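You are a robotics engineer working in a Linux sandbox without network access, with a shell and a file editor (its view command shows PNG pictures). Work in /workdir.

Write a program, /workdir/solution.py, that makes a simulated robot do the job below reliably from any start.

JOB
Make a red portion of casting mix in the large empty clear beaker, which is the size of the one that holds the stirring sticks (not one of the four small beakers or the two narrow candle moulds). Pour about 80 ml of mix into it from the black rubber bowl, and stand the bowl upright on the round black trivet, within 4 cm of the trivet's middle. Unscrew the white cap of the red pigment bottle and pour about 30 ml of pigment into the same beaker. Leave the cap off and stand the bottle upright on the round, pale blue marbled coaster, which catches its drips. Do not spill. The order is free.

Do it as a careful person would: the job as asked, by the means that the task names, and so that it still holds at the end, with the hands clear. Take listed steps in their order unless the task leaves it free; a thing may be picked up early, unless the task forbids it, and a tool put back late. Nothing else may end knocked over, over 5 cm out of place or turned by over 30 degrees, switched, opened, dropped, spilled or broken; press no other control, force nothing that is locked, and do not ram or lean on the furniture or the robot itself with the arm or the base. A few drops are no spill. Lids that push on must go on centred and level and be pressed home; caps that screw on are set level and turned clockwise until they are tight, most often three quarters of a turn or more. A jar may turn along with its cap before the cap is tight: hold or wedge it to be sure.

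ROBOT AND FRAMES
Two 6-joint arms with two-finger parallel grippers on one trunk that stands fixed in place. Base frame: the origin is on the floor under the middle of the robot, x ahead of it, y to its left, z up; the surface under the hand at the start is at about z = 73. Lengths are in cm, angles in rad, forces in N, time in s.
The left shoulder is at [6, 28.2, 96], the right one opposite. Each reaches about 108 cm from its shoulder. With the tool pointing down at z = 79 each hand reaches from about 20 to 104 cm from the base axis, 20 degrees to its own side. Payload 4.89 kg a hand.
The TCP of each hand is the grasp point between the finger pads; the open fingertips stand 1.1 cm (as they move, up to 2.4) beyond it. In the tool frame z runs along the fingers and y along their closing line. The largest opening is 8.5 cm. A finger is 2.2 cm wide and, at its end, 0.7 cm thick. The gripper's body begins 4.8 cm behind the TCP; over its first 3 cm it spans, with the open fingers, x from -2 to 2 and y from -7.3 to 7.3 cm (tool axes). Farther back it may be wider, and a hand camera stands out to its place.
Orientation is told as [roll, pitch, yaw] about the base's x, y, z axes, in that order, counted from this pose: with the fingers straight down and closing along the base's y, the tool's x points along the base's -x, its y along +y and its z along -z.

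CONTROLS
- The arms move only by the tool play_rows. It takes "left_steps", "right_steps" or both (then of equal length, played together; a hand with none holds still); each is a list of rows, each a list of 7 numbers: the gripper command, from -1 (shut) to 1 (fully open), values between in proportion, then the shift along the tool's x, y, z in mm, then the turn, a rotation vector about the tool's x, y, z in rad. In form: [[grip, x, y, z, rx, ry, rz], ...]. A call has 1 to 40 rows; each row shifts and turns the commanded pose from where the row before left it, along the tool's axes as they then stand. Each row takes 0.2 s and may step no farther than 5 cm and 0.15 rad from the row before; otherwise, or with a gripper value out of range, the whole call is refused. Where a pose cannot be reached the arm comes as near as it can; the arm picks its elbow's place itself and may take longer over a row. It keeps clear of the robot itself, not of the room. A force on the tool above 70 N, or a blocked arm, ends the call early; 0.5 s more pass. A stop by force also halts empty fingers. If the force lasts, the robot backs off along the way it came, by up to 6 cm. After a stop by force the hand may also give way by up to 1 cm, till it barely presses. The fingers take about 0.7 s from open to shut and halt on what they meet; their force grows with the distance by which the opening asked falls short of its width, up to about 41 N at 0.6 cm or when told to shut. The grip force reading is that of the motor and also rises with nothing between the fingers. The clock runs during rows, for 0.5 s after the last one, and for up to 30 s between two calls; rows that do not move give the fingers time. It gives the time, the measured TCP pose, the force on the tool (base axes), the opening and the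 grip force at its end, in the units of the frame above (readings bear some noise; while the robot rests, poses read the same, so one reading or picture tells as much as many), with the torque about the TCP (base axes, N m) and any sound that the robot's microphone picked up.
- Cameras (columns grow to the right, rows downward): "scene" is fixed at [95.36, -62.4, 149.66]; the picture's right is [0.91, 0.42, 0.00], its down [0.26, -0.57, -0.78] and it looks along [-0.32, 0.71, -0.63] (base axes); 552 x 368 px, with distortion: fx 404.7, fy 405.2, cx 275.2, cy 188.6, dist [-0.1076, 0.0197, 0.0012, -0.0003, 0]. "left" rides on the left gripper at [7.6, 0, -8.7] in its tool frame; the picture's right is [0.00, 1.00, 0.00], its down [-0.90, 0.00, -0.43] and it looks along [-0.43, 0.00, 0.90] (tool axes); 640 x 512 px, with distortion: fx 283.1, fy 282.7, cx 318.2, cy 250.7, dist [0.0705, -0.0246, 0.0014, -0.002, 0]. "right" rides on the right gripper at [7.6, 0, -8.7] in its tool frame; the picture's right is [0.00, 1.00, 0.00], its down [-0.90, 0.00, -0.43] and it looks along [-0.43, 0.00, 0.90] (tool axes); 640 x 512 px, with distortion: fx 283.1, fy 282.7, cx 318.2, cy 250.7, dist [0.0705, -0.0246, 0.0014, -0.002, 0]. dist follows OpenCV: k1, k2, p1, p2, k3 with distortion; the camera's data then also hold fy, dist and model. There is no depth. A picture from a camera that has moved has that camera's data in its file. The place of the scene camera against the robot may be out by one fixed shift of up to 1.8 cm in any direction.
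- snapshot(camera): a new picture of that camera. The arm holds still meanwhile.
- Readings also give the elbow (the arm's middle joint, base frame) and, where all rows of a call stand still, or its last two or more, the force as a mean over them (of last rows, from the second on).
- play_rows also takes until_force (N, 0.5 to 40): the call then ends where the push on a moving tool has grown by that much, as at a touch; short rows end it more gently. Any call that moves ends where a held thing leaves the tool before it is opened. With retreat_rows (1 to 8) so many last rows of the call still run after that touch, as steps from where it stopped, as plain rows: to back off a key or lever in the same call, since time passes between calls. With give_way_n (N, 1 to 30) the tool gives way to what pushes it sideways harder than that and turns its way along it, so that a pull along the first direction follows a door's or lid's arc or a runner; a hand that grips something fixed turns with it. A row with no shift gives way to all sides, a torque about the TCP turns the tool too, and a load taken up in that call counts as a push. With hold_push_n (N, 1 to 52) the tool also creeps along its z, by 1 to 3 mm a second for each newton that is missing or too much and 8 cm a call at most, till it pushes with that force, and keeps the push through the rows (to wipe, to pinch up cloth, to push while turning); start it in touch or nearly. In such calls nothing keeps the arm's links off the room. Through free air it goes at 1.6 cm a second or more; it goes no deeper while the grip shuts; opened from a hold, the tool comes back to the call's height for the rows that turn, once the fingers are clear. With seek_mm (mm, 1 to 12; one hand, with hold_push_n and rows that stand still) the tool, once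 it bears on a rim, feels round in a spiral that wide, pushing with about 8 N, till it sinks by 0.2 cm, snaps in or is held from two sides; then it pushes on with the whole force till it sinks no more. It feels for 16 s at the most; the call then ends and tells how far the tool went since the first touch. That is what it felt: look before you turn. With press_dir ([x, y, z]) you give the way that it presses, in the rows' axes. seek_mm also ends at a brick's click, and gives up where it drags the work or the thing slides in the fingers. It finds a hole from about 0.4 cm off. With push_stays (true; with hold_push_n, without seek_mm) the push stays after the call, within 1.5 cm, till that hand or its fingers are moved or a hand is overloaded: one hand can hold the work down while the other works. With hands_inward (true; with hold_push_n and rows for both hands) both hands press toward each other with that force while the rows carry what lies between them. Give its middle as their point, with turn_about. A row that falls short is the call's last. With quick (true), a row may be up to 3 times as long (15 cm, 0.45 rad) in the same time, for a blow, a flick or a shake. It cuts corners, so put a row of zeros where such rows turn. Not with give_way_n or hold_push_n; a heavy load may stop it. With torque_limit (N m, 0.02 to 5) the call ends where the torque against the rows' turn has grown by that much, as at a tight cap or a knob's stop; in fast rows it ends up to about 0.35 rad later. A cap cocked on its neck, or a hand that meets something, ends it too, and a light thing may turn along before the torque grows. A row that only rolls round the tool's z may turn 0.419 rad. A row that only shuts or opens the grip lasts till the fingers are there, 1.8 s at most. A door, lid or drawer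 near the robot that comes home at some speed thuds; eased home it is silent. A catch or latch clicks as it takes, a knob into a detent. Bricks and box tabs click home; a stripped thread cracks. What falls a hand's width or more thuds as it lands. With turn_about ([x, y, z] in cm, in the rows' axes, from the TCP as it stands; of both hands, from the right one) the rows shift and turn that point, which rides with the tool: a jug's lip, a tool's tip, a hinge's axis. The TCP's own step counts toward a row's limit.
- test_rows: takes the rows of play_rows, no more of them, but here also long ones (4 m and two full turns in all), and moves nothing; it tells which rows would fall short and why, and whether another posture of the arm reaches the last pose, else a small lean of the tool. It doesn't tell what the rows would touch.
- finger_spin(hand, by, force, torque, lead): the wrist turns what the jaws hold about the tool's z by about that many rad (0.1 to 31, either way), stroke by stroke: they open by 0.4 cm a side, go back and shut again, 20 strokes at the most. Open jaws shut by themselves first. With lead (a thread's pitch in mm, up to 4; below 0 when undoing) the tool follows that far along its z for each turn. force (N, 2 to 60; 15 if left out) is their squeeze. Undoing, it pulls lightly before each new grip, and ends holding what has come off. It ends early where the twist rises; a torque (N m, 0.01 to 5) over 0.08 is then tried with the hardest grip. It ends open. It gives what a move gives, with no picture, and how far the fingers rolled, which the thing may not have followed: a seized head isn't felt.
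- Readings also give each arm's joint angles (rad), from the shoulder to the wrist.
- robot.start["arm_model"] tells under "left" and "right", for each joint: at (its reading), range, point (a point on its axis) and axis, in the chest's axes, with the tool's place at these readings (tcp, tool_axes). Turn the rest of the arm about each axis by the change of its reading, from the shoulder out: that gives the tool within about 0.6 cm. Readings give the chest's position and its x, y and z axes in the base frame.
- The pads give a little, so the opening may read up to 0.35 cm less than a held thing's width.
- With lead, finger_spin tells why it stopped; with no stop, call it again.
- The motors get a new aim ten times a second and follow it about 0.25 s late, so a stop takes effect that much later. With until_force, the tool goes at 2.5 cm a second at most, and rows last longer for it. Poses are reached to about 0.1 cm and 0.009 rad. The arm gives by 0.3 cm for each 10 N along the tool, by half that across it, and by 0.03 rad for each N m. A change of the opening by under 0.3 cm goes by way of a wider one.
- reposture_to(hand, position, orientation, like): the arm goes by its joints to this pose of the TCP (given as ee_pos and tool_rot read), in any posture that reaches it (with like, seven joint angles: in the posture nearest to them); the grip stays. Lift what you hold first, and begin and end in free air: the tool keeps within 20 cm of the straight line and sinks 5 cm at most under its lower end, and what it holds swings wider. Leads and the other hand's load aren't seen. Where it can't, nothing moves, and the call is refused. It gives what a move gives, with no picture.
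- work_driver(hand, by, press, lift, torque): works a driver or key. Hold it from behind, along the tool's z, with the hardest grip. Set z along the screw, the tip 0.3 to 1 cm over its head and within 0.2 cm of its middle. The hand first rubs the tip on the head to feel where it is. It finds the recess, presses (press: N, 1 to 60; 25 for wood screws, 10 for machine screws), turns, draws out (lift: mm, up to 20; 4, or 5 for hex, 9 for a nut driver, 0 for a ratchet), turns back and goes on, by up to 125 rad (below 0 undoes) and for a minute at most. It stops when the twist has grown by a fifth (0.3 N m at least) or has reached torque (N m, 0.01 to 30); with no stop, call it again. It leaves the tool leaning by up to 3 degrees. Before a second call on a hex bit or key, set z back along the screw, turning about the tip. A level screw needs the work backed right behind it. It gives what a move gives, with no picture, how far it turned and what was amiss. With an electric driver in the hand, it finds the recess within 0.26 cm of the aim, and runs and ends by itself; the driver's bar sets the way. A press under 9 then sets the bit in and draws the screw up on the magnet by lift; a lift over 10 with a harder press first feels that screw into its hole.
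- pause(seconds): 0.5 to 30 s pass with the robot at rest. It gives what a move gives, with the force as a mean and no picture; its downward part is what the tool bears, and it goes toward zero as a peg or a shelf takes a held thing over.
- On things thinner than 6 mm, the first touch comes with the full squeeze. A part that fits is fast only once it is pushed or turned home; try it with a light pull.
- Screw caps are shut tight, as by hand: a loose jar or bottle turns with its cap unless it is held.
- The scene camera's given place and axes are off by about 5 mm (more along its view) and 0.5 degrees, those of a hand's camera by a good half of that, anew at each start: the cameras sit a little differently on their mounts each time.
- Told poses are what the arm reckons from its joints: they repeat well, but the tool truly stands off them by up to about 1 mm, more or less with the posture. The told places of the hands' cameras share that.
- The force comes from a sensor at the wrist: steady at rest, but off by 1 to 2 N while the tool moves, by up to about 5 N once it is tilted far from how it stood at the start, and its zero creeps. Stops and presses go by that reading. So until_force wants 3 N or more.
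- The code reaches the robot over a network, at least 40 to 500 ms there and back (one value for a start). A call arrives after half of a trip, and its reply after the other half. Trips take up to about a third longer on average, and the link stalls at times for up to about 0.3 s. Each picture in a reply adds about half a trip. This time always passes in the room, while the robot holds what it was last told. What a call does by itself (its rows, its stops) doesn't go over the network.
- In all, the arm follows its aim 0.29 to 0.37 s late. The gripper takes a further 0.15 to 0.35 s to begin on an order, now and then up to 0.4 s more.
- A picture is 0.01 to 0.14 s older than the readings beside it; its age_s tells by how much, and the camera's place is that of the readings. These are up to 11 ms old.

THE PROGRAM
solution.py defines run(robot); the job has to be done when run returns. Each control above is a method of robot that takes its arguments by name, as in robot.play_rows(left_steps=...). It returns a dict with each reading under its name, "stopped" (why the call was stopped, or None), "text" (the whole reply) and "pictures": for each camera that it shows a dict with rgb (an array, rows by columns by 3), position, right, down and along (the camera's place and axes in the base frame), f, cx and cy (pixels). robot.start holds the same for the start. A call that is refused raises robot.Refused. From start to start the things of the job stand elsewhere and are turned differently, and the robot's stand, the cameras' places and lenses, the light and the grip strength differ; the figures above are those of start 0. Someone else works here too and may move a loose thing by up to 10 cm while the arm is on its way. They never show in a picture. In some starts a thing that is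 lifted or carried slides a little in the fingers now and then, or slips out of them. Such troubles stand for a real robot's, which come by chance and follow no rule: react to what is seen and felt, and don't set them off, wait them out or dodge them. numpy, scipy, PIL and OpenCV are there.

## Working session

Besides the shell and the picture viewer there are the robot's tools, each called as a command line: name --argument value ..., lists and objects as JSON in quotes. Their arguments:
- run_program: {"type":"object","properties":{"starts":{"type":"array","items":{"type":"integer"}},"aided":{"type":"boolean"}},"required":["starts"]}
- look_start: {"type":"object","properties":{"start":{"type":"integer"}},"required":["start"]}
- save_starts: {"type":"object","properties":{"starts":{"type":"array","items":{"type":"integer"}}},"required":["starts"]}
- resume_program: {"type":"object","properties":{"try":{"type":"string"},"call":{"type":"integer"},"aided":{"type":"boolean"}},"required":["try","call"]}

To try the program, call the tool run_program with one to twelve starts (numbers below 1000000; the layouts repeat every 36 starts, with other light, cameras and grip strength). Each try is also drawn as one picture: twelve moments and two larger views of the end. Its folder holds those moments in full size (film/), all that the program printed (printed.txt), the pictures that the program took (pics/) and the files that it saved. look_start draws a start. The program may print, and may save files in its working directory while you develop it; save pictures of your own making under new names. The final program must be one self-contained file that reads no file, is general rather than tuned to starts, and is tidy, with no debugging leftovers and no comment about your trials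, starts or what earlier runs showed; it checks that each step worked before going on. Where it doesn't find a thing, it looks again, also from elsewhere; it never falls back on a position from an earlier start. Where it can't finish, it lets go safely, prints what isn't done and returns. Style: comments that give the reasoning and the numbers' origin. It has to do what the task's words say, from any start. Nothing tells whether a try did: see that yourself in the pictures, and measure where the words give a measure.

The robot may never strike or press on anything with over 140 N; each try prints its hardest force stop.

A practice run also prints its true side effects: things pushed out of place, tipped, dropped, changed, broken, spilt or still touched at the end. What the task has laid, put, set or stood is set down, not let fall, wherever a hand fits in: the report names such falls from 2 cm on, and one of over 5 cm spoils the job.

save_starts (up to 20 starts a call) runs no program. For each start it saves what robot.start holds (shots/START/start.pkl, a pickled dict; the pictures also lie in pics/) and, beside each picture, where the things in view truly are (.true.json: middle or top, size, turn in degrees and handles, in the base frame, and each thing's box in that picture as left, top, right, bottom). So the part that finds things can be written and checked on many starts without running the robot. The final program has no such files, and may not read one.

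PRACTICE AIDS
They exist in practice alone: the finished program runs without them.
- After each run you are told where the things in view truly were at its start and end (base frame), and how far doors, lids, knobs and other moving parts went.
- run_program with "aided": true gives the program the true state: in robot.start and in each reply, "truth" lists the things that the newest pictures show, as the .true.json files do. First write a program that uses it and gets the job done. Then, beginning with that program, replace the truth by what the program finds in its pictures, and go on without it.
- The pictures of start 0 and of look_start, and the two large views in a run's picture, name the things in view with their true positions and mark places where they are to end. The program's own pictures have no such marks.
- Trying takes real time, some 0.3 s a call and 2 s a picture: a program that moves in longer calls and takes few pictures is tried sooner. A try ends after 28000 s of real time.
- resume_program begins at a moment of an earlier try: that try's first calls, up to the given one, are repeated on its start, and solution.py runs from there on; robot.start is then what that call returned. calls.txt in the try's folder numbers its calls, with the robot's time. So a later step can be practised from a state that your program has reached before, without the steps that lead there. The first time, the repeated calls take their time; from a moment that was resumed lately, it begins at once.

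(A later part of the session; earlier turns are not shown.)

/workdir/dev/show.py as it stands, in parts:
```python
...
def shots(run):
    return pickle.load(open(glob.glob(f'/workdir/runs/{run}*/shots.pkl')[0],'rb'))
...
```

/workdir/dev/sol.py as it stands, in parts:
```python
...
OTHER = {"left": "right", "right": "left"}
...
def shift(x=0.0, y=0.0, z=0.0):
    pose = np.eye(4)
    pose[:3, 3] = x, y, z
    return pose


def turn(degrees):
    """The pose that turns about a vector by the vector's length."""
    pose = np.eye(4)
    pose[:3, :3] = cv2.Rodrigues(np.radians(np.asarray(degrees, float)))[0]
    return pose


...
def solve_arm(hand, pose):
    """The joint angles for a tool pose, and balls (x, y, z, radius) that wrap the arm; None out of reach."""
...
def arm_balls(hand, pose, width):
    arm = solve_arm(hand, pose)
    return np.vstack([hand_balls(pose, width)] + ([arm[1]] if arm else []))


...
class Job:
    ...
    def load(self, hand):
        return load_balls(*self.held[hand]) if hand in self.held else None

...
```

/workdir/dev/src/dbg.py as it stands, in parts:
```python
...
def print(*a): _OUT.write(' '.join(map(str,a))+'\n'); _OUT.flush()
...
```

run_program --starts '[108,110,124,125,130,131,132,134,140]'

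```text
start 108: the program ran to its end; ended at 432 s after 202 calls; force stops 0; side effects: none; picture: runs/014_start108/film.png
truly, at the start (base frame, cm): rubber mixing bowl middle [82.2, -9.6, 80.3], turned -88.0 degrees; large beaker middle [46.7, 10.5, 77.9], turned -138.0 degrees; trivet top [45.7, -23.3, 74.4], turned 38.0 degrees; pigment bottle middle [77.0, 6.2, 78.0], turned -132.0 degrees; blue marbled coaster middle [94.3, 16.6, 73.5], turned 16.0 degrees; yellow pigment cap middle [72.0, 21.5, 82.5], turned -80.0 degrees; blue pigment cap middle [72.5, 31.5, 82.5], turned -95.0 degrees; pigment bottle middle [72.0, 21.5, 78.0], turned -80.0 degrees; trivet middle [45.7, -23.3, 73.7], turned 38.0 degrees; stirring stick middle [72.8, -41.2, 80.4], turned -143.0 degrees; stirring stick middle [71.9, -42.5, 80.4], turned -111.0 degrees; red pigment cap middle [77.0, 6.2, 82.5], turned -132.0 degrees; stirring stick middle [74.1, -40.7, 80.4], turned -174.0 degrees; pigment bottle middle [72.5, 31.5, 78.0], turned -95.0 degrees; stirring stick middle [71.8, -43.9, 80.4], turned -81.0 degrees; stirring stick middle [72.4, -45.3, 80.4], turned -50.0 degrees
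truly, at the end (base frame, cm): rubber mixing bowl middle [45.5, -23.1, 78.8], turned -119.0 degrees; large beaker middle [46.7, 10.5, 77.9], turned -138.0 degrees; trivet top [45.7, -23.3, 74.4], turned 38.0 degrees; pigment bottle middle [94.5, 16.7, 79.0], turned 58.0 degrees; blue marbled coaster middle [94.3, 16.6, 73.5], turned 17.0 degrees; stirring stick middle [71.8, -43.9, 80.4], turned -81.0 degrees; stirring stick middle [72.4, -45.3, 80.4], turned -50.0 degrees; stirring stick middle [71.9, -42.5, 80.4], turned -111.0 degrees; stirring stick middle [73.5, -46.1, 80.4], turned -21.0 degrees; stirring stick middle [72.8, -41.2, 80.4], turned -143.0 degrees; pillar candle mould middle [70.0, -54.0, 78.0], turned -90.0 degrees; stirring stick middle [74.9, -46.2, 80.4], turned 8.0 degrees; small beaker middle [71.1, 48.8, 76.7], turned -105.0 degrees; stirring stick middle [74.1, -40.7, 80.4], turned -174.0 degrees; small beaker middle [70.0, 40.8, 76.7], turned -80.0 degrees; blue pigment cap middle [72.5, 31.5, 82.5], turned -95.0 degrees
truly, parts that move: power button slides from 0 (shut) to 1 (open) mm: -0 at the start, -0 to -0 on the way, -0 at the end; tare button slides from 0 (shut) to 1 (open) mm: -0 at the start, -0 to -0 on the way, -0 at the end; timer button slides from 0 (shut) to 1 (open) mm: -0 at the start, -0 to -0 on the way, -0 at the end; unit button slides from 0 (shut) to 1 (open) mm: -0 at the start, -0 to -0 on the way, -0 at the end; dial turns from 0 (shut) to 355 (open) degrees: 0 at the start, 0 to 0 on the way, 0 at the end; pail handle turns from 122 (shut) to 0 (open) degrees: 122 at the start, 122 to 122 on the way, 122 at the end

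start 110: the program ran to its end; ended at 617 s after 280 calls; force stops 0; side effects: none; picture: runs/014_start110/film.png
truly, at the start (base frame, cm): rubber mixing bowl middle [67.2, -4.6, 80.3], turned -88.0 degrees; large beaker middle [28.9, 2.8, 77.9], turned -58.0 degrees; trivet top [33.9, -16.1, 74.4], turned -7.0 degrees; pigment bottle middle [49.3, -7.1, 78.0], turned 6.0 degrees; blue marbled coaster middle [87.9, 15.1, 73.5], turned -138.0 degrees; yellow pigment cap middle [57.0, 26.5, 82.5], turned -80.0 degrees; red pigment cap middle [49.3, -7.1, 82.5], turned 6.0 degrees; blue pigment cap middle [57.5, 36.5, 82.5], turned -95.0 degrees; stirring stick middle [57.8, -36.2, 80.4], turned -143.0 degrees; stirring stick middle [59.1, -35.7, 80.4], turned -174.0 degrees; stirring stick middle [56.9, -37.5, 80.4], turned -111.0 degrees; pigment bottle middle [57.0, 26.5, 78.0], turned -80.0 degrees; stirring stick middle [60.5, -36.0, 80.4], turned 158.0 degrees; stirring stick middle [56.8, -38.9, 80.4], turned -81.0 degrees; stirring stick middle [61.7, -36.8, 80.4], turned 128.0 degrees; stirring stick middle [57.4, -40.3, 80.4], turned -50.0 degrees
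truly, at the end (base frame, cm): rubber mixing bowl middle [33.7, -15.8, 78.8], turned -89.0 degrees; large beaker middle [28.9, 2.8, 77.9], turned -58.0 degrees; pigment bottle middle [88.0, 15.1, 79.0], turned 151.0 degrees; blue marbled coaster middle [87.9, 15.1, 73.5], turned -138.0 degrees; blue pigment cap middle [57.5, 36.5, 82.5], turned -95.0 degrees; stirring stick middle [57.4, -40.3, 80.4], turned -50.0 degrees; stirring stick middle [56.8, -38.9, 80.4], turned -81.0 degrees; stirring stick middle [58.5, -41.1, 80.4], turned -21.0 degrees; stirring stick middle [56.9, -37.5, 80.4], turned -111.0 degrees; stirring stick middle [59.9, -41.2, 80.4], turned 8.0 degrees; pillar candle mould middle [55.0, -49.0, 78.0], turned -90.0 degrees; stirring stick middle [61.2, -40.7, 80.4], turned 38.0 degrees; stirring stick middle [57.8, -36.2, 80.4], turned -143.0 degrees; small beaker middle [55.0, 45.8, 76.7], turned -80.0 degrees; small beaker middle [56.1, 53.8, 76.7], turned -105.0 degrees; stirring stick middle [62.1, -39.5, 80.4], turned 70.0 degrees
truly, parts that move: tare button slides from 0 (shut) to 1 (open) mm: -0 at the start, -0 to -0 on the way, -0 at the end; power button slides from 0 (shut) to 1 (open) mm: -0 at the start, -0 to -0 on the way, -0 at the end; pail handle turns from 122 (shut) to 0 (open) degrees: 122 at the start, 122 to 122 on the way, 122 at the end; unit button slides from 0 (shut) to 1 (open) mm: -0 at the start, -0 to -0 on the way, -0 at the end; timer button slides from 0 (shut) to 1 (open) mm: -0 at the start, -0 to -0 on the way, -0 at the end

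start 124: the program ran to its end; ended at 498 s after 208 calls; force stops 0; side effects: none; picture: runs/014_start124/film.png
truly, at the start (base frame, cm): rubber mixing bowl middle [87.2, -9.6, 80.3], turned -88.0 degrees; large beaker middle [50.8, 4.1, 77.9], turned -95.0 degrees; trivet top [58.6, -19.0, 74.4], turned 105.0 degrees; pigment bottle middle [72.2, 4.9, 78.0], turned 40.0 degrees; blue marbled coaster middle [102.7, -8.6, 73.5], turned 117.0 degrees; blue pigment cap middle [77.5, 31.5, 82.5], turned -95.0 degrees; yellow pigment cap middle [77.0, 21.5, 82.5], turned -80.0 degrees; pigment bottle middle [77.5, 31.5, 78.0], turned -95.0 degrees; trivet middle [58.6, -19.0, 73.7], turned 105.0 degrees; pigment bottle middle [77.0, 21.5, 78.0], turned -80.0 degrees; small beaker middle [75.0, 40.8, 76.7], turned -80.0 degrees; red pigment cap middle [72.2, 4.9, 82.5], turned 40.0 degrees; small beaker middle [76.1, 48.8, 76.7], turned -105.0 degrees; small beaker middle [84.9, 39.8, 76.7], turned -65.0 degrees; power button middle [76.8, -14.4, 74.8], slid to -0.0 (shut 0.0, open 0.1); tare button middle [78.4, -14.7, 75.1], slid to -0.0 (shut 0.0, open 0.1)
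truly, at the end (base frame, cm): rubber mixing bowl middle [58.3, -18.9, 78.8], turned -106.0 degrees; large beaker middle [50.8, 4.1, 77.9], turned -95.0 degrees; trivet top [58.6, -19.0, 74.4], turned 105.0 degrees; pigment bottle middle [102.8, -8.7, 79.0], turned -5.0 degrees; blue marbled coaster middle [102.7, -8.6, 73.5], turned 117.0 degrees; stirring stick middle [76.8, -43.9, 80.4], turned -81.0 degrees; stirring stick middle [77.4, -45.3, 80.4], turned -50.0 degrees; stirring stick middle [76.9, -42.5, 80.4], turned -111.0 degrees; stirring stick middle [78.5, -46.1, 80.4], turned -21.0 degrees; pillar candle mould middle [75.0, -54.0, 78.0], turned -90.0 degrees; dial middle [59.0, 78.0, 77.8], turned to 0.0 degrees (shut 0.0, open 355.0); stirring stick middle [77.8, -41.2, 80.4], turned -143.0 degrees; small beaker middle [76.1, 48.8, 76.7], turned -105.0 degrees; stirring stick middle [79.9, -46.2, 80.4], turned 8.0 degrees; small beaker middle [75.0, 40.8, 76.7], turned -80.0 degrees; stirring stick middle [79.1, -40.7, 80.4], turned -174.0 degrees
truly, parts that move: power button slides from 0 (shut) to 1 (open) mm: -0 at the start, -0 to -0 on the way, -0 at the end; tare button slides from 0 (shut) to 1 (open) mm: -0 at the start, -0 to -0 on the way, -0 at the end; dial turns from 0 (shut) to 355 (open) degrees: 0 at the start, 0 to 0 on the way, 0 at the end; timer button slides from 0 (shut) to 1 (open) mm: -0 at the start, -0 to -0 on the way, -0 at the end; unit button slides from 0 (shut) to 1 (open) mm: -0 at the start, -0 to -0 on the way, -0 at the end

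start 125: the program ran to its end; ended at 463 s after 202 calls; force stops 0; side effects: none; picture: runs/014_start125/film.png
truly, at the start (base frame, cm): rubber mixing bowl middle [57.8, -0.4, 80.3], turned 92.0 degrees; large beaker middle [89.2, -21.9, 77.9], turned 113.0 degrees; trivet top [82.3, 19.4, 74.4], turned -111.0 degrees; pigment bottle middle [62.6, -17.6, 78.0], turned 164.0 degrees; blue marbled coaster middle [33.0, -11.9, 73.5], turned -42.0 degrees; blue pigment cap middle [67.5, -41.5, 82.5], turned 85.0 degrees; yellow pigment cap middle [68.0, -31.5, 82.5], turned 100.0 degrees; steel measuring jug middle [51.2, 17.2, 79.9], turned 114.0 degrees; pigment bottle middle [67.5, -41.5, 78.0], turned 85.0 degrees; small beaker middle [60.1, -49.8, 76.7], turned 115.0 degrees; stirring stick middle [64.5, 30.9, 80.4], turned -22.0 degrees; stirring stick middle [63.3, 31.8, 80.4], turned -52.0 degrees; small beaker middle [70.1, -50.8, 76.7], turned 100.0 degrees; stirring stick middle [65.9, 30.7, 80.4], turned 7.0 degrees; pigment bottle middle [68.0, -31.5, 78.0], turned 100.0 degrees; stirring stick middle [62.8, 33.1, 80.4], turned -81.0 degrees
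truly, at the end (base frame, cm): rubber mixing bowl middle [82.2, 19.5, 78.8], turned 9.0 degrees; large beaker middle [89.2, -21.8, 77.9], turned 113.0 degrees; trivet top [82.3, 19.4, 74.4], turned -111.0 degrees; pigment bottle middle [33.0, -11.9, 79.0], turned -135.0 degrees; blue marbled coaster middle [33.0, -11.9, 73.5], turned -42.0 degrees; orange jar lid middle [47.5, 52.0, 81.2], turned 82.0 degrees; red jar lid middle [46.5, 43.0, 81.2], turned 70.0 degrees; yellow jar lid middle [37.0, 46.5, 81.2], turned 65.0 degrees; green jar lid middle [38.0, 55.5, 81.2], turned 90.0 degrees; powder pail middle [34.6, -58.0, 82.5], turned 111.0 degrees; pail handle middle [28.3, -60.4, 84.9], turned to 122.0 degrees (shut 122.0, open 0.0); wax pellet jar middle [47.5, 52.0, 77.3], turned 82.0 degrees; blue jar lid middle [27.0, 51.0, 81.2], turned 75.0 degrees; wax pellet jar middle [46.5, 43.0, 77.3], turned 70.0 degrees; wax pellet jar middle [37.0, 46.5, 77.3], turned 65.0 degrees; wax pellet jar middle [38.0, 55.5, 77.3], turned 90.0 degrees
truly, parts that move: tare button slides from 0 (shut) to 1 (open) mm: -0 at the start, -0 to -0 on the way, -0 at the end; unit button slides from 0 (shut) to 1 (open) mm: -0 at the start, -0 to -0 on the way, -0 at the end; timer button slides from 0 (shut) to 1 (open) mm: -0 at the start, -0 to -0 on the way, -0 at the end; power button slides from 0 (shut) to 1 (open) mm: -0 at the start, -0 to -0 on the way, -0 at the end; pail handle turns from 122 (shut) to 0 (open) degrees: 122 at the start, 122 to 122 on the way, 122 at the end

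start 130: the program ran to its end; ended at 468 s after 209 calls; force stops 0; side effects: none; picture: runs/014_start130/film.png
truly, at the start (base frame, cm): rubber mixing bowl middle [82.2, -9.6, 80.3], turned -88.0 degrees; large beaker middle [44.2, -7.6, 77.9], turned -138.0 degrees; trivet top [51.4, -27.0, 74.4], turned -173.0 degrees; pigment bottle middle [62.7, -6.7, 78.0], turned -155.0 degrees; blue marbled coaster middle [105.4, 4.9, 73.5], turned -93.0 degrees; red pigment cap middle [62.7, -6.7, 82.5], turned -155.0 degrees; yellow pigment cap middle [72.0, 21.5, 82.5], turned -80.0 degrees; stirring stick middle [72.8, -41.2, 80.4], turned -143.0 degrees; stirring stick middle [71.9, -42.5, 80.4], turned -111.0 degrees; stirring stick middle [74.1, -40.7, 80.4], turned -174.0 degrees; stirring stick middle [71.8, -43.9, 80.4], turned -81.0 degrees; trivet middle [51.4, -27.0, 73.7], turned -173.0 degrees; stirring stick middle [75.5, -41.0, 80.4], turned 158.0 degrees; stirring stick middle [72.4, -45.3, 80.4], turned -50.0 degrees; stirring stick middle [76.7, -41.8, 80.4], turned 128.0 degrees; stirring stick middle [73.5, -46.1, 80.4], turned -21.0 degrees
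truly, at the end (base frame, cm): rubber mixing bowl middle [51.2, -26.8, 78.8], turned -107.0 degrees; large beaker middle [44.2, -7.6, 77.9], turned -138.0 degrees; trivet top [51.4, -27.0, 74.4], turned -173.0 degrees; pigment bottle middle [105.6, 4.8, 79.0], turned -154.0 degrees; blue marbled coaster middle [105.4, 4.9, 73.5], turned -93.0 degrees; stirring stick middle [71.8, -43.9, 80.4], turned -81.0 degrees; stirring stick middle [72.4, -45.3, 80.4], turned -50.0 degrees; stirring stick middle [71.9, -42.5, 80.4], turned -111.0 degrees; stirring stick middle [73.5, -46.1, 80.4], turned -21.0 degrees; stirring stick middle [72.8, -41.2, 80.4], turned -143.0 degrees; pillar candle mould middle [70.0, -54.0, 78.0], turned -90.0 degrees; stirring stick middle [74.9, -46.2, 80.4], turned 8.0 degrees; small beaker middle [71.1, 48.8, 76.7], turned -105.0 degrees; stirring stick middle [74.1, -40.7, 80.4], turned -174.0 degrees; trivet middle [51.4, -27.0, 73.7], turned -173.0 degrees; small beaker middle [70.0, 40.8, 76.7], turned -80.0 degrees
truly, parts that move: power button slides from 0 (shut) to 1 (open) mm: -0 at the start, -0 to -0 on the way, -0 at the end; tare button slides from 0 (shut) to 1 (open) mm: -0 at the start, -0 to -0 on the way, -0 at the end; timer button slides from 0 (shut) to 1 (open) mm: -0 at the start, -0 to -0 on the way, -0 at the end; unit button slides from 0 (shut) to 1 (open) mm: -0 at the start, -0 to -0 on the way, -0 at the end; dial turns from 0 (shut) to 355 (open) degrees: 0 at the start, 0 to 0 on the way, 0 at the end

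start 131: the program ran to its end; ended at 819 s after 405 calls; force stops 0; side effects: none; picture: runs/014_start131/film.png
truly, at the start (base frame, cm): rubber mixing bowl middle [87.2, -9.6, 80.3], turned -88.0 degrees; large beaker middle [49.2, -4.5, 77.9], turned 81.0 degrees; trivet top [61.9, -22.3, 74.4], turned -48.0 degrees; pigment bottle middle [76.1, 10.7, 78.0], turned 11.0 degrees; blue marbled coaster middle [94.6, 12.8, 73.5], turned 11.0 degrees; blue pigment cap middle [77.5, 31.5, 82.5], turned -95.0 degrees; yellow pigment cap middle [77.0, 21.5, 82.5], turned -80.0 degrees; pigment bottle middle [77.5, 31.5, 78.0], turned -95.0 degrees; small beaker middle [75.0, 40.8, 76.7], turned -80.0 degrees; pigment bottle middle [77.0, 21.5, 78.0], turned -80.0 degrees; red pigment cap middle [76.1, 10.7, 82.5], turned 11.0 degrees; small beaker middle [76.1, 48.8, 76.7], turned -105.0 degrees; small beaker middle [84.9, 39.8, 76.7], turned -65.0 degrees; trivet middle [61.9, -22.3, 73.7], turned -48.0 degrees; small beaker middle [85.5, 48.3, 76.7], turned -90.0 degrees
truly, at the end (base frame, cm): rubber mixing bowl middle [61.7, -22.3, 78.8], turned -107.0 degrees; large beaker middle [49.2, -4.5, 77.9], turned 81.0 degrees; trivet top [61.9, -22.3, 74.4], turned -48.0 degrees; pigment bottle middle [75.2, 11.4, 78.0], turned 16.0 degrees; blue marbled coaster middle [94.6, 12.8, 73.5], turned 11.0 degrees; stirring stick middle [76.8, -43.9, 80.4], turned -81.0 degrees; stirring stick middle [77.4, -45.3, 80.4], turned -50.0 degrees; stirring stick middle [76.9, -42.5, 80.4], turned -111.0 degrees; dial middle [59.0, 78.0, 77.8], turned to 0.0 degrees (shut 0.0, open 355.0); stirring stick middle [78.5, -46.1, 80.4], turned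 -21.0 degrees; pillar candle mould middle [75.0, -54.0, 78.0], turned -90.0 degrees; stirring stick middle [77.8, -41.2, 80.4], turned -143.0 degrees; small beaker middle [76.1, 48.8, 76.7], turned -105.0 degrees; stirring stick middle [79.9, -46.2, 80.4], turned 8.0 degrees; small beaker middle [75.0, 40.8, 76.7], turned -80.0 degrees; stirring stick middle [79.1, -40.7, 80.4], turned -174.0 degrees
truly, parts that move: dial turns from 0 (shut) to 355 (open) degrees: 0 at the start, 0 to 0 on the way, 0 at the end; power button slides from 0 (shut) to 1 (open) mm: -0 at the start, -0 to -0 on the way, -0 at the end; tare button slides from 0 (shut) to 1 (open) mm: -0 at the start, -0 to -0 on the way, -0 at the end; timer button slides from 0 (shut) to 1 (open) mm: -0 at the start, -0 to -0 on the way, -0 at the end; unit button slides from 0 (shut) to 1 (open) mm: -0 at the start, -0 to -0 on the way, -0 at the end

start 132: the program ran to its end; ended at 458 s after 214 calls; force stops 0; side effects: none; picture: runs/014_start132/film.png
truly, at the start (base frame, cm): rubber mixing bowl middle [82.2, -9.6, 80.3], turned -88.0 degrees; large beaker middle [48.8, -7.0, 77.9], turned -23.0 degrees; trivet top [46.9, -26.0, 74.4], turned 132.0 degrees; pigment bottle middle [64.9, 3.7, 78.0], turned 131.0 degrees; blue marbled coaster middle [100.6, 2.9, 73.5], turned -28.0 degrees; stirring stick middle [71.9, -42.5, 80.4], turned -111.0 degrees; yellow pigment cap middle [72.0, 21.5, 82.5], turned -80.0 degrees; stirring stick middle [72.8, -41.2, 80.4], turned -143.0 degrees; stirring stick middle [71.8, -43.9, 80.4], turned -81.0 degrees; stirring stick middle [74.1, -40.7, 80.4], turned -174.0 degrees; stirring stick middle [72.4, -45.3, 80.4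], turned -50.0 degrees; blue pigment cap middle [72.5, 31.5, 82.5], turned -95.0 degrees; stirring stick middle [75.5, -41.0, 80.4], turned 158.0 degrees; stirring stick middle [73.5, -46.1, 80.4], turned -21.0 degrees; red pigment cap middle [64.9, 3.7, 82.5], turned 131.0 degrees; stirring stick middle [76.7, -41.8, 80.4], turned 128.0 degrees
truly, at the end (base frame, cm): rubber mixing bowl middle [46.8, -25.9, 78.8], turned -127.0 degrees; large beaker middle [48.8, -7.0, 77.9], turned -23.0 degrees; trivet top [46.9, -26.0, 74.4], turned 132.0 degrees; pigment bottle middle [100.6, 2.8, 79.0], turned 83.0 degrees; blue marbled coaster middle [100.6, 2.9, 73.5], turned -28.0 degrees; stirring stick middle [71.8, -43.9, 80.4], turned -81.0 degrees; stirring stick middle [72.4, -45.3, 80.4], turned -50.0 degrees; stirring stick middle [71.9, -42.5, 80.4], turned -111.0 degrees; stirring stick middle [73.5, -46.1, 80.4], turned -21.0 degrees; stirring stick middle [72.8, -41.2, 80.4], turned -143.0 degrees; pillar candle mould middle [70.0, -54.0, 78.0], turned -90.0 degrees; stirring stick middle [74.9, -46.2, 80.4], turned 8.0 degrees; stirring stick middle [74.1, -40.7, 80.4], turned -174.0 degrees; small beaker middle [71.1, 48.8, 76.7], turned -105.0 degrees; trivet middle [46.9, -26.0, 73.7], turned 132.0 degrees; small beaker middle [70.0, 40.8, 76.7], turned -80.0 degrees
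truly, parts that move: power button slides from 0 (shut) to 1 (open) mm: -0 at the start, -0 to -0 on the way, -0 at the end; tare button slides from 0 (shut) to 1 (open) mm: -0 at the start, -0 to -0 on the way, -0 at the end; timer button slides from 0 (shut) to 1 (open) mm: -0 at the start, -0 to -0 on the way, -0 at the end; unit button slides from 0 (shut) to 1 (open) mm: -0 at the start, -0 to -0 on the way, -0 at the end

start 134: the program ran to its end; ended at 423 s after 208 calls; force stops 0; side effects: none; picture: runs/014_start134/film.png
truly, at the start (base frame, cm): rubber mixing bowl middle [82.2, -4.6, 80.3], turned -88.0 degrees; large beaker middle [40.1, -2.2, 77.9], turned -171.0 degrees; trivet top [47.8, -42.6, 74.4], turned 140.0 degrees; pigment bottle middle [84.4, 22.3, 78.0], turned -130.0 degrees; blue marbled coaster middle [72.6, 13.0, 73.5], turned 152.0 degrees; yellow pigment cap middle [72.0, 26.5, 82.5], turned -80.0 degrees; blue pigment cap middle [72.5, 36.5, 82.5], turned -95.0 degrees; pigment bottle middle [72.0, 26.5, 78.0], turned -80.0 degrees; stirring stick middle [72.8, -36.2, 80.4], turned -143.0 degrees; stirring stick middle [71.9, -37.5, 80.4], turned -111.0 degrees; pigment bottle middle [72.5, 36.5, 78.0], turned -95.0 degrees; stirring stick middle [74.1, -35.7, 80.4], turned -174.0 degrees; stirring stick middle [71.8, -38.9, 80.4], turned -81.0 degrees; red pigment cap middle [84.4, 22.3, 82.5], turned -130.0 degrees; stirring stick middle [75.5, -36.0, 80.4], turned 158.0 degrees; stirring stick middle [72.4, -40.3, 80.4], turned -50.0 degrees
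truly, at the end (base frame, cm): rubber mixing bowl middle [47.7, -42.7, 78.8], turned -118.0 degrees; large beaker middle [40.1, -2.2, 77.9], turned -171.0 degrees; trivet top [47.8, -42.6, 74.4], turned 140.0 degrees; pigment bottle middle [72.8, 13.0, 79.0], turned 160.0 degrees; blue marbled coaster middle [72.6, 13.0, 73.5], turned 152.0 degrees; trivet middle [47.8, -42.6, 73.7], turned 140.0 degrees; stirring stick middle [71.8, -38.9, 80.4], turned -81.0 degrees; stirring stick middle [72.4, -40.3, 80.4], turned -50.0 degrees; blue pigment cap middle [72.5, 36.5, 82.5], turned -95.0 degrees; pillar candle mould middle [70.0, -49.0, 78.0], turned -90.0 degrees; stirring stick middle [71.9, -37.5, 80.4], turned -111.0 degrees; stirring stick middle [73.5, -41.1, 80.4], turned -21.0 degrees; small beaker middle [70.0, 45.8, 76.7], turned -80.0 degrees; small beaker middle [71.1, 53.8, 76.7], turned -105.0 degrees; stirring stick middle [72.8, -36.2, 80.4], turned -143.0 degrees; stirring stick middle [74.9, -41.2, 80.4], turned 8.0 degrees
truly, parts that move: power button slides from 0 (shut) to 1 (open) mm: -0 at the start, -0 to -0 on the way, -0 at the end; tare button slides from 0 (shut) to 1 (open) mm: -0 at the start, -0 to -0 on the way, -0 at the end; timer button slides from 0 (shut) to 1 (open) mm: -0 at the start, -0 to -0 on the way, -0 at the end; unit button slides from 0 (shut) to 1 (open) mm: -0 at the start, -0 to -0 on the way, -0 at the end; dial turns from 0 (shut) to 355 (open) degrees: 0 at the start, 0 to 0 on the way, 0 at the end

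start 140: the program ran to its end; ended at 469 s after 219 calls; force stops 0; side effects: none; picture: runs/014_start140/film.png
truly, at the start (base frame, cm): rubber mixing bowl middle [72.2, 0.4, 80.3], turned -88.0 degrees; large beaker middle [39.3, 1.9, 77.9], turned -4.0 degrees; trivet top [38.2, -25.7, 74.4], turned -63.0 degrees; pigment bottle middle [65.5, 21.1, 78.0], turned -166.0 degrees; blue marbled coaster middle [90.5, 6.0, 73.5], turned 57.0 degrees; yellow pigment cap middle [62.0, 31.5, 82.5], turned -80.0 degrees; blue pigment cap middle [62.5, 41.5, 82.5], turned -95.0 degrees; red pigment cap middle [65.5, 21.1, 82.5], turned -166.0 degrees; pigment bottle middle [62.0, 31.5, 78.0], turned -80.0 degrees; stirring stick middle [62.8, -31.2, 80.4], turned -143.0 degrees; stirring stick middle [64.1, -30.7, 80.4], turned -174.0 degrees; stirring stick middle [61.9, -32.5, 80.4], turned -111.0 degrees; stirring stick middle [65.5, -31.0, 80.4], turned 158.0 degrees; stirring stick middle [61.8, -33.9, 80.4], turned -81.0 degrees; stirring stick middle [66.7, -31.8, 80.4], turned 128.0 degrees; pigment bottle middle [62.5, 41.5, 78.0], turned -95.0 degrees
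truly, at the end (base frame, cm): rubber mixing bowl middle [37.5, -26.4, 78.8], turned -119.0 degrees; large beaker middle [39.3, 1.9, 77.9], turned -4.0 degrees; trivet top [38.2, -25.7, 74.4], turned -63.0 degrees; pigment bottle middle [90.6, 5.8, 79.0], turned -26.0 degrees; blue marbled coaster middle [90.5, 6.0, 73.5], turned 57.0 degrees; blue pigment cap middle [62.5, 41.5, 82.5], turned -95.0 degrees; small beaker middle [60.0, 50.8, 76.7], turned -80.0 degrees; pillar candle mould middle [60.0, -44.0, 78.0], turned -90.0 degrees; stirring stick middle [62.4, -35.3, 80.4], turned -50.0 degrees; yellow pigment cap middle [62.0, 31.5, 82.5], turned -80.0 degrees; stirring stick middle [63.5, -36.1, 80.4], turned -21.0 degrees; stirring stick middle [61.8, -33.9, 80.4], turned -81.0 degrees; tabbed wick middle [56.6, -57.7, 74.0], turned 91.0 degrees; stirring stick middle [64.9, -36.2, 80.4], turned 8.0 degrees; small beaker middle [61.1, 58.8, 76.7], turned -105.0 degrees; stirring stick middle [61.9, -32.5, 80.4], turned -111.0 degrees
truly, parts that move: unit button slides from 0 (shut) to 1 (open) mm: -0 at the start, -0 to -0 on the way, -0 at the end; tare button slides from 0 (shut) to 1 (open) mm: -0 at the start, -0 to -0 on the way, -0 at the end; timer button slides from 0 (shut) to 1 (open) mm: -0 at the start, -0 to -0 on the way, -0 at the end; power button slides from 0 (shut) to 1 (open) mm: -0 at the start, -0 to -0 on the way, -0 at the end
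```

```bash
cd /workdir/dev; python3 rep.py 014 20
```

```text
== 014_start108 END 432.1 {bowl: 80.1, bottle: 30.2}  47.9:52 50.5:80 (79) 79.2:84 84.3:109 stops 7
    tight move the left arm -10.0
== 014_start110 END 616.7 {bowl: 83.2, bottle: 30.4}  47.9:46 51.4:74 51.9:83 (83) 79.2:95 83.0:113 stops 8
    put_at | STOP stopped in row 10 (right hand): the held thing left the tool; the commanded [('[44.72, 7.17, 97.77]', '[0.3, 0.5, -0.4]', 0.0)] | TEXT heard: thud | Setback: a move was stopped: stopped in row 10 (right hand): the held thing left the tool; the commanded pose is now the measured one | STOP stopped in row 7 (right hand): the held thing left the tool; the commanded [('[46.89, 6.94, 94.57]', '[-0.5, -0.3, 1.0]', 0.0)] | Setback: a move was stopped: stopped in row 7 (right hand): the held thing left the tool; the commanded pose is now the measured one
== 014_start124 END 497.9 {bowl: 78.2, bottle: 28.2}  47.9:56 50.5:73 51.2:78 (78) 79.2:89 83.1:107 stops 7
    151 regauge pic26 1v 0.29 0.75 [-0.01 0.02 -0.77] [0. 0.2 0. ] 0.28 SLID | tight move the left arm -10.0
== 014_start125 END 462.4 {bowl: 80.1, bottle: 29.5}  47.9:42 52.1:80 (77) 79.2:87 82.2:107 stops 7
    357 regauge pic53 1v 0.36 0.70 [-0.91 -0.15 0.09] [-0.8 10.2 1.7] 6.53 SLID | 420 regauge pic62 1v 0.56 0.79 [-0.23 0.03 -0.59] [ 0.5 5.7 -0.5] 6.53 SLID
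== 014_start130 END 468.3 {bowl: 78.2, bottle: 31.0}  47.9:49 51.3:78 (81) 79.2:96 82.5:108 83.2:113 stops 7
    tight move the right arm -10.0 | tight move the right arm -10.0
== 014_start131 END 818.5 {bowl: 76.9, bottle: 0.0}  47.9:47 51.6:76 stops 1
    TEXT right hand out of reach, approached as far as the arm can: row 1 (row 1: the arm would meet the other arm; short by 0.4 cm and 0.0 rad) | Setback: the right hand did not get to its pose | TEXT right hand out of reach, approached as far as the arm can: row 1 (row 1: the arm would meet the other arm; short by 0.5 cm and 0.0 rad) | Setback: the right hand did not get to its pose | TEXT right hand out of reach, approached as far as the arm can: row 1 (row 1: the arm would meet the other arm; short by 0.5 cm and 0.0 rad) | Setback: the right hand did not get to its pose | TEXT right hand out of reach, approached as far as the arm can: row 1 (row 1: the arm would meet the other arm; short by 0.5 cm and 0.0 rad) | Setback: the right hand did not get to its pose | TEXT right hand out of reach, approached as far as the arm can: row 1 (row 1: the arm would meet the other arm; short by 0.5 cm and 0.0 rad) | Setback: the right hand did not get to its pose | TEXT right hand out of reach, approached as far as the arm can: row 7 (row 7: the arm would meet the other arm; short by 0.4 cm and 0.0 rad) | TEXT right hand out of reach, approached as far as the arm can: row 1 (row 1: the arm would meet the other arm; short by 0.6 cm and 0.0 rad) | Setback: the right hand did not get to its pose | TEXT right hand out of reach, approached as far as the arm can: row 1 (row 1: the arm would meet the other arm; short by 0.5 cm and 0.0 rad) | Setback: the right hand did not get to its pose | TEXT right hand out of reach, approached as far as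 the arm can: row 1 (row 1: the arm would meet the other arm; short by 0.5 cm and 0.0 rad) | Setback: the right hand did not get to its pose | TEXT right hand out of reach, approached as far as the arm can: row 1 (row 1: the arm would meet the other arm; short by 0.6 cm and 0.0 rad) | Setback: the right hand did not get to its pose | TEXT right hand out of reach, approached as far as the arm can: row 8 (row 8: the arm would meet the other arm; short by 0.3 cm and 0.0 rad)
== 014_start132 END 457.8 {bowl: 88.3, bottle: 29.2}  47.9:48 51.3:74 51.9:88 (84) 79.2:87 80.6:97 84.1:113 stops 7
    tight move the right arm -10.0 | tight move the right arm -10.0 | stock trivet 0.41 | stock trivet 0.41 | stock trivet 0.41
== 014_start134 END 422.7 {bowl: 78.2, bottle: 32.1}  47.9:40 52.4:78 (76) 79.2:79 80.7:87 84.7:109 stops 7
    tight move the left arm -10.0 | tight move the left arm -10.0
== 014_start140 END 468.9 {bowl: 76.9, bottle: 28.4}  47.9:35 52.8:76 (83) 79.2:92 83.5:111 stops 7
    stock ['beaker'] 0 | tight move the right arm -10.0 | tight move the right arm -10.0 | tight move the right arm -10.0
```

```bash
cd /workdir/runs; cat 014_start110/log.txt | cut -c1-230 | sed -n 20,80p; cat 014_start110/printed.txt
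```

```text
      dip 51.9 
122   confirm pic22 beaker 0.60 [-0.01  0.04]
122   regauge pic23 2v 0.81 0.82 [-0.   -0.04  0.  ] [-0. -0.  0.] 0.53  
122   read_level ( P[29.08, 2.18, 73.0][0.0, 0.0, 0.0] 80.00) -> 83.23
132 > put_on_rest ( left)
136   confirm pic24 trivet 0.68 [0.09 0.2 ]
139   confirm pic25 trivet 0.91 [ 0.03 -0.04]
139   regauge pic26 1v 0.75 0.76 [ 0.01  0.08 -0.03] [-0.1 -0.1  0.1] 0.53  
      STOP stopped in row 15 (left hand): the force on the tool changed by as much as  [('[36.05, -9.93, 82.67]', '[-0.6, 0.1, -3.3]', 0.53)]
    stock [] bowl[33.54, -15.9, 74.4]0.70 beaker[28.94, 2.35, 73.0]0.62 trivet[33.9, -16.04, 73.0]0.55 coaster[87.9, 15.1, 73.0]0.73 capped bottle[49.18, -7.21, 73.0]0.67 13
180 > uncap ()
180 > pick ( left capped bottle P[-0.4, 0.0, 6.2][0.0, 145.0, 0.0])
193   confirm pic37 capped bottle 0.79 [0.17 0.05]
196   confirm pic38 capped bottle 0.80 [0.09 0.01]
206   regauge pic39 1v 0.73 0.62 [ 0.07 -0.07  0.12] [ 0.2 -0.3 -0.1] 6.76  
206 > put_at ( left P[46.0, 8.0, 73.0][0.0, 0.0, 0.0])
215   regauge pic40 1v 0.68 0.69 [-0.   -0.01  0.02] [-0.1  0.2  0. ] 6.76  
      STOP stopped in row 15 (left hand): the force on the tool changed by as much as  [('[45.71, 8.05, 79.33]', '[-0.2, 0.5, -1.3]', 6.76)]
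231   confirm pic41 capped bottle 0.74 [ 0.18 -0.  ]
234   confirm pic42 capped bottle 0.67 [-0.02  0.11]
246   confirm pic43 capped bottle 0.68 [-0.01 -0.47]
      STOP stopped in row 5 (right hand): the force on the tool changed by as much as  [('[46.15, 7.71, 84.1]', '[0.7, 0.8, -0.2]', 4.15)]
      STOP stopped in row 5 (right hand): the force on the tool changed by as much as  [('[46.15, 7.65, 84.17]', '[0.5, 0.2, 0.1]', 4.12)]
      STOP stopped in row 5 (right hand): the force on the tool changed by as much as  [('[46.11, 7.63, 84.26]', '[-0.1, 0.6, -1.0]', 4.12)]
      STOP stopped in row 5 (right hand): the force on the tool changed by as much as  [('[46.08, 7.62, 84.14]', '[-1.4, -0.1, -1.8]', 4.15)]
322 > lay_cap ( right)
      STOP stopped in row 17 (right hand): the force on the tool changed by as much as [('[71.95, 14.0, 75.24]', '[-0.2, 0.3, 0.4]', 4.12)]
    stock [] bowl[33.56, -15.88, 74.4]0.71 beaker[28.96, 2.37, 73.0]0.59 trivet[33.9, -16.04, 73.0]0.55 coaster[87.9, 15.11, 73.0]0.72 bottle[45.98, 7.65, 73.0]0.58 13
369 > pick ( right bottle P[-0.35, -0.2, 6.2][-37.7, 140.8, 11.9])
378   confirm pic54 bottle 0.72 [ 0.12 -0.1 ]
381   confirm pic55 bottle 0.79 [-0.03 -0.02]
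391   regauge pic56 1v 0.77 0.77 [-0.06 -0.04 -0.09] [-0.2  0.   0.1] 6.76  
391 > pour ( right)
      STOP stopped in row 10 (right hand): the held thing left the tool; the commanded [('[44.72, 7.17, 97.77]', '[0.3, 0.5, -0.4]', 0.0)]
      TEXT heard: thud
Setback: a move was stopped: stopped in row 10 (right hand): the held thing left the tool; the commanded pose is now the measured one
    stock [] bowl[33.53, -15.9, 74.4]0.68 beaker[28.94, 2.33, 73.0]0.57 trivet[33.9, -16.04, 73.0]0.52 coaster[87.9, 15.1, 73.0]0.72 bottle[46.91, 7.42, 73.0]0.56 13
424 > pick ( right bottle P[-0.35, -0.2, 6.2][-37.7, 140.8, 11.9])
433   confirm pic67 bottle 0.77 [ 0.09 -0.08]
436   confirm pic68 bottle 0.76 [-0.01 -0.02]
446   regauge pic69 1v 0.85 0.81 [-0.06 -0.02 -0.13] [-0.  -0.2  0. ] 6.63  
446 > pour ( right)
      STOP stopped in row 7 (right hand): the held thing left the tool; the commanded  [('[46.89, 6.94, 94.57]', '[-0.5, -0.3, 1.0]', 0.0)]
Setback: a move was stopped: stopped in row 7 (right hand): the held thing left the tool; the commanded pose is now the measured one
    stock [] bowl[33.58, -15.87, 74.4]0.67 beaker[28.98, 2.33, 73.0]0.57 trivet[33.9, -16.04, 73.0]0.52 coaster[87.9, 15.11, 73.0]0.73 bottle[47.66, 6.85, 73.0]0.60 13
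478 > pick ( left bottle P[-0.35, -0.2, 6.2][-37.7, 140.8, 11.9])
487   confirm pic80 bottle 0.72 [0.32 0.01]
489   confirm pic81 bottle 0.69 [-0.11  0.08]
500   regauge pic82 1v 0.76 0.78 [ 0.09 -0.08  0.23] [ 0.   0.4 -0. ] 6.76  
500 > pour ( left)
511   confirm pic83 beaker 0.75 [ 0.36 -0.13]
514   confirm pic84 beaker 0.74 [-0.02  0.02]
514   regauge pic85 1v 0.80 0.80 [-0.04 -0.02  0.02] [-0.1  0.2  0. ] 6.76  
524   confirm pic86 beaker 0.74 [ 0.02 -0.  ]
524   regauge pic87 2v 0.65 0.70 [-0.08  0.02 -0.02] [-0.2  0.7  0. ] 6.76  
524   read_level ( P[29.34, 2.22, 73.0][0.0, 0.0, 0.0] 83.23) -> 83.23
      dip 79.2 
538   confirm pic88 beaker 0.75 [-0.02  0.01]
538   regauge pic89 2v 0.61 0.71 [ 0.03 -0.04  0.03] [ 0.  -0.2 -0.1] 6.76  
538   read_level ( P[29.33, 2.23, 73.0][0.0, 0.0, 0.0] 94.03) -> 95.25
      dip 83.0 
```

```bash
cd /workdir/runs; cat 014_start131/log.txt | cut -c1-260 | sed -n 20,36p; ls 014_start131; sed -n 70,100p 014_start131/calls.txt | cut -c1-200
```

```text
106 > put_on_rest ( right)
111   confirm pic22 trivet 0.55 [ 0.09 -0.14]
114   confirm pic23 trivet 0.77 [-0.11  0.17]
114   regauge pic24 1v 0.76 0.75 [0.03 0.07 0.03] [ 0.3  0.5 -0. ] 0.4  
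      STOP stopped in row 15 (right hand): the force on the tool changed by as much as [('[59.62, -16.36, 82.15]', '[-0.2, 0.2, -2.2]', 0.4)]
    stock [] bowl[61.72, -22.28, 74.4]0.68 beaker[49.31, -4.06, 73.0]0.61 trivet[61.89, -22.23, 73.0]0.60 coaster[94.69, 12.88, 73.0]0.68 capped bottle[76.12, 10.79, 73.0]0.74 12
149 > uncap ()
157   confirm pic35 capped bottle 0.79 [-0.1   0.08]
160   confirm pic36 capped bottle 0.64 [-0.   -0.03]
173   confirm pic37 capped bottle 0.71 [-0.01  0.01]
      TEXT right hand out of reach, approached as far as the arm can: row 1 (row 1: the arm would meet the other arm; short by 0.4 cm and 0.0 rad)
Setback: the right hand did not get to its pose
    stock [] bowl[61.74, -22.28, 74.4]0.70 beaker[49.32, -4.07, 73.0]0.63 trivet[61.89, -22.23, 73.0]0.59 coaster[94.7, 12.88, 73.0]0.69 capped bottle[76.06, 10.84, 73.0]0.76 12
212 > uncap ()
221   confirm pic48 capped bottle 0.78 [-0.06  0.07]
224   confirm pic49 capped bottle 0.61 [-0.05 -0.02]
237   confirm pic50 capped bottle 0.75 [ 0.03 -0.02]
calls.txt
film
film.png
log.txt
pics
printed.txt
shots.pkl
solution.py
70 137.4 s snapshot
71 139.9 s play_rows
72 140.0 s snapshot
73 140.1 s snapshot
74 142.3 s play_rows
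75 142.3 s snapshot
76 142.4 s snapshot
77 146.0 s play_rows
78 146.1 s snapshot
79 146.2 s snapshot
80 149.3 s play_rows
81 157.0 s play_rows
82 157.1 s snapshot
83 159.8 s play_rows
84 159.8 s snapshot
85 164.7 s play_rows
86 166.5 s play_rows
87 172.8 s play_rows
88 172.9 s snapshot
89 175.5 s play_rows
90 176.3 s play_rows
91 178.8 s play_rows
92 185.1 s play_rows
93 186.6 s play_rows
94 190.4 s play_rows
95 194.1 s play_rows
96 196.7 s play_rows
97 196.8 s snapshot
98 196.9 s snapshot
99 199.9 s play_rows
100 199.9 s snapshot
```

View /workdir/runs/014_start110/film.png

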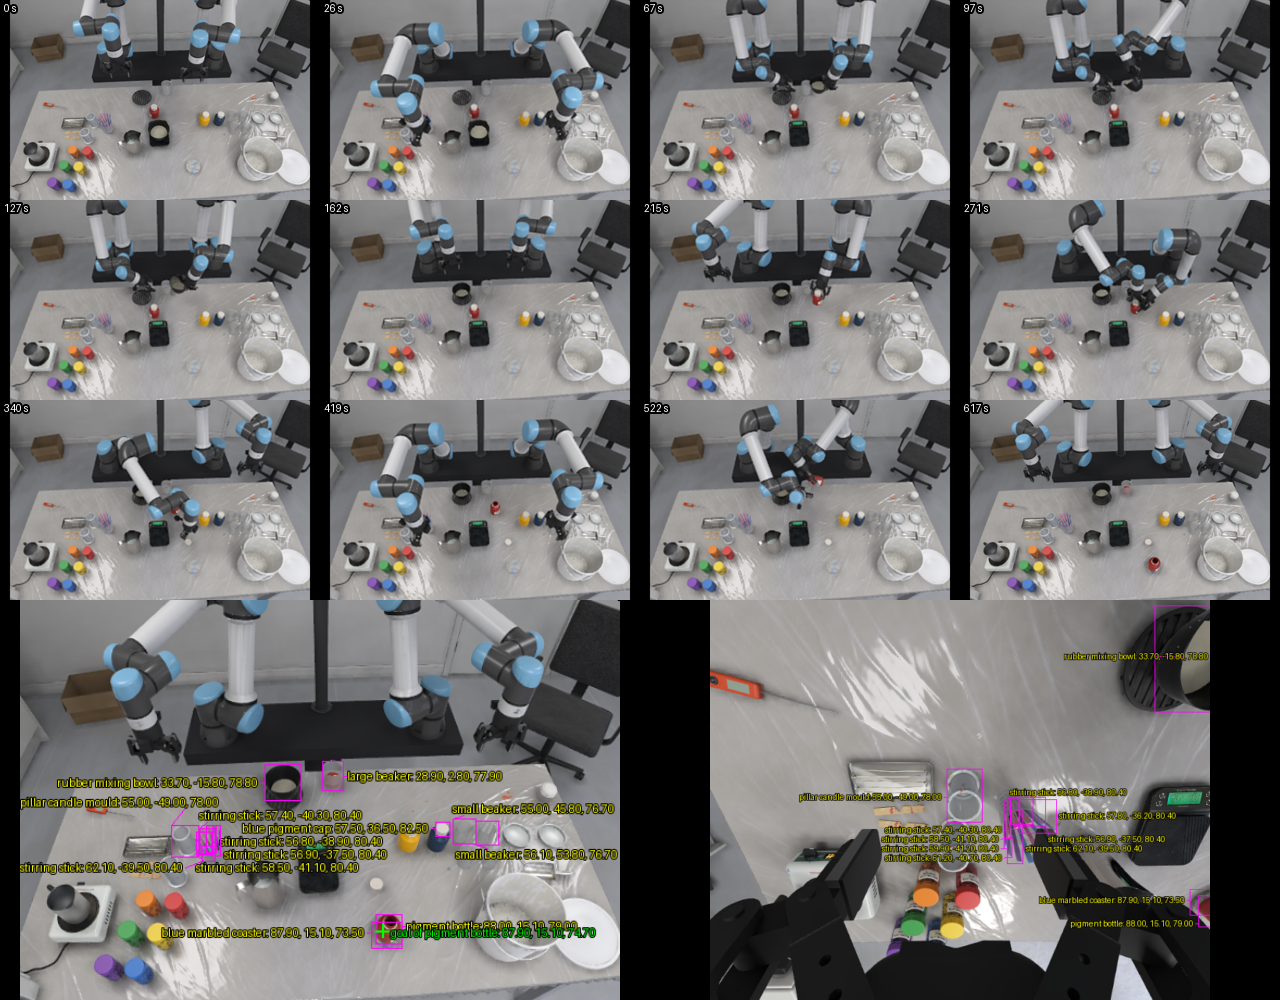

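```bash
cd /workdir/dev; grep -h "> pick ( [a-z]* bottle" ../runs/01[1-4]*/log.txt | sed 's/.*bottle //' | sort | uniq -c
cat > t30.py <<'EOF'
import pickle,glob,sys
exec(open('/workdir/dev/sol.py').read())
names=['sh']*3+['up']*7+['fore']*8+['w1']*3+['w2']*3+['w3']*2
for d in sorted(glob.glob('/workdir/runs/01[1-9]*')):
    try: L=pickle.load(open(d+'/shots.pkl','rb'))
    except Exception: continue
    for p in L:
        if 'unscrew' in p['tag']:
            hand=p['cam']; holder=OTHER[hand]; T={'left':p['TL'],'right':p['TR']}
            H=arm_balls(holder,T[holder],6.7); nH=['g']*16+names; out=[]
            for dz,a in ((-12,0),(-9,0),(-12,60),(-9.5,60)):
                P=shift(z=dz)@T[hand]@turn(-a*Z); B=solve_arm(hand,P)[1]
                D=cdist(H[:,:3],B[:,:3])-H[:,3:]-B[:,3]; i,j=np.unravel_index(D.argmin(),D.shape); out.append(f'{D.min():.1f} {nH[i]}{i}-{names[j]}{j}')
            print(d[-12:],holder,out); break
EOF
python3 t30.py
```

```text
      2 P[-0.26, -0.31, 5.6][-58.0, 124.5, 24.0])
      1 P[-0.26, 0.31, 5.0][53.9, 115.5, -28.0])
      1 P[-0.35, -0.2, 5.0][-32.6, 121.6, 17.0])
      1 P[-0.35, -0.2, 5.6][-35.2, 131.2, 14.6])
      7 P[-0.35, -0.2, 6.2][-37.7, 140.8, 11.9])
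      1 P[-0.35, 0.2, 5.6][35.2, 131.2, -14.6])
     14 P[-0.4, 0.0, 5.0][0.0, 125.0, 0.0])
      1 P[-0.4, 0.0, 5.6][0.0, 135.0, 0.0])
      4 P[-0.4, 0.0, 6.2][0.0, 145.0, 0.0])
/011_start38 left ['11.9 g15-w325', '14.7 g15-w325', '11.9 g15-w325', '14.2 g15-w325']
/011_start40 left ['11.9 g15-w325', '14.7 g15-w325', '11.9 g15-w325', '14.2 g15-w325']
/012_start41 left ['7.1 w237-w325', '8.1 w237-w325', '7.1 w237-w325', '7.9 w237-w325']
/012_start43 left ['11.8 g15-w325', '14.6 g15-w325', '11.8 g15-w325', '14.1 g15-w325']
/012_start49 left ['9.7 w340-w221', '12.3 w340-w221', '9.7 w340-w221', '11.8 w340-w221']
/012_start51 right ['5.9 w237-w325', '6.8 w237-w325', '5.9 w237-w325', '6.6 w237-w325']
/012_start54 left ['10.6 w340-w221', '13.1 w340-w221', '10.6 w340-w221', '12.7 w340-w221']
/012_start57 left ['11.8 g15-w325', '14.6 g15-w325', '11.8 g15-w325', '14.1 g15-w325']
/012_start65 left ['9.4 w340-w221', '12.0 w340-w221', '9.4 w340-w221', '11.6 w340-w221']
/012_start66 right ['10.1 w340-w221', '12.6 w340-w221', '10.1 w340-w221', '12.2 w340-w221']
013_start105 left ['8.7 w237-w325', '9.8 w237-w325', '8.7 w237-w325', '9.6 w237-w325']
/013_start73 right ['12.2 g15-w325', '15.0 g15-w325', '12.2 g15-w325', '14.5 g15-w325']
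/013_start80 left ['11.7 g15-w325', '14.5 g15-w325', '11.7 g15-w325', '14.1 g15-w325']
/013_start89 left ['11.9 g15-w325', '14.7 g15-w325', '11.9 g15-w325', '14.2 g15-w325']
/013_start92 right ['9.3 w237-w325', '10.4 w237-w325', '9.3 w237-w325', '10.2 w237-w325']
014_start108 left ['8.6 w237-w325', '9.7 w237-w325', '8.6 w237-w325', '9.5 w237-w325']
014_start110 left ['11.9 g15-w325', '14.7 g15-w325', '11.9 g15-w325', '14.2 g15-w325']
014_start124 left ['12.0 g15-w325', '14.8 g15-w325', '12.0 g15-w325', '14.3 g15-w325']
014_start125 right ['11.9 g15-w325', '14.7 g15-w325', '11.9 g15-w325', '14.3 g15-w325']
014_start130 left ['12.0 g15-w325', '14.8 g15-w325', '12.0 g15-w325', '14.3 g15-w325']
014_start131 left ['6.4 fore32-w221', '8.5 fore31-w221', '6.4 fore32-w221', '8.2 fore31-w221']
014_start132 left ['11.5 g15-w325', '14.4 g15-w325', '11.5 g15-w325', '13.9 g15-w325']
014_start134 right ['12.0 g15-w325', '14.8 g15-w325', '12.0 g15-w325', '14.4 g15-w325']
014_start140 left ['8.3 fore30-w221', '9.3 fore30-w221', '8.3 fore30-w221', '9.1 fore30-w221']
```

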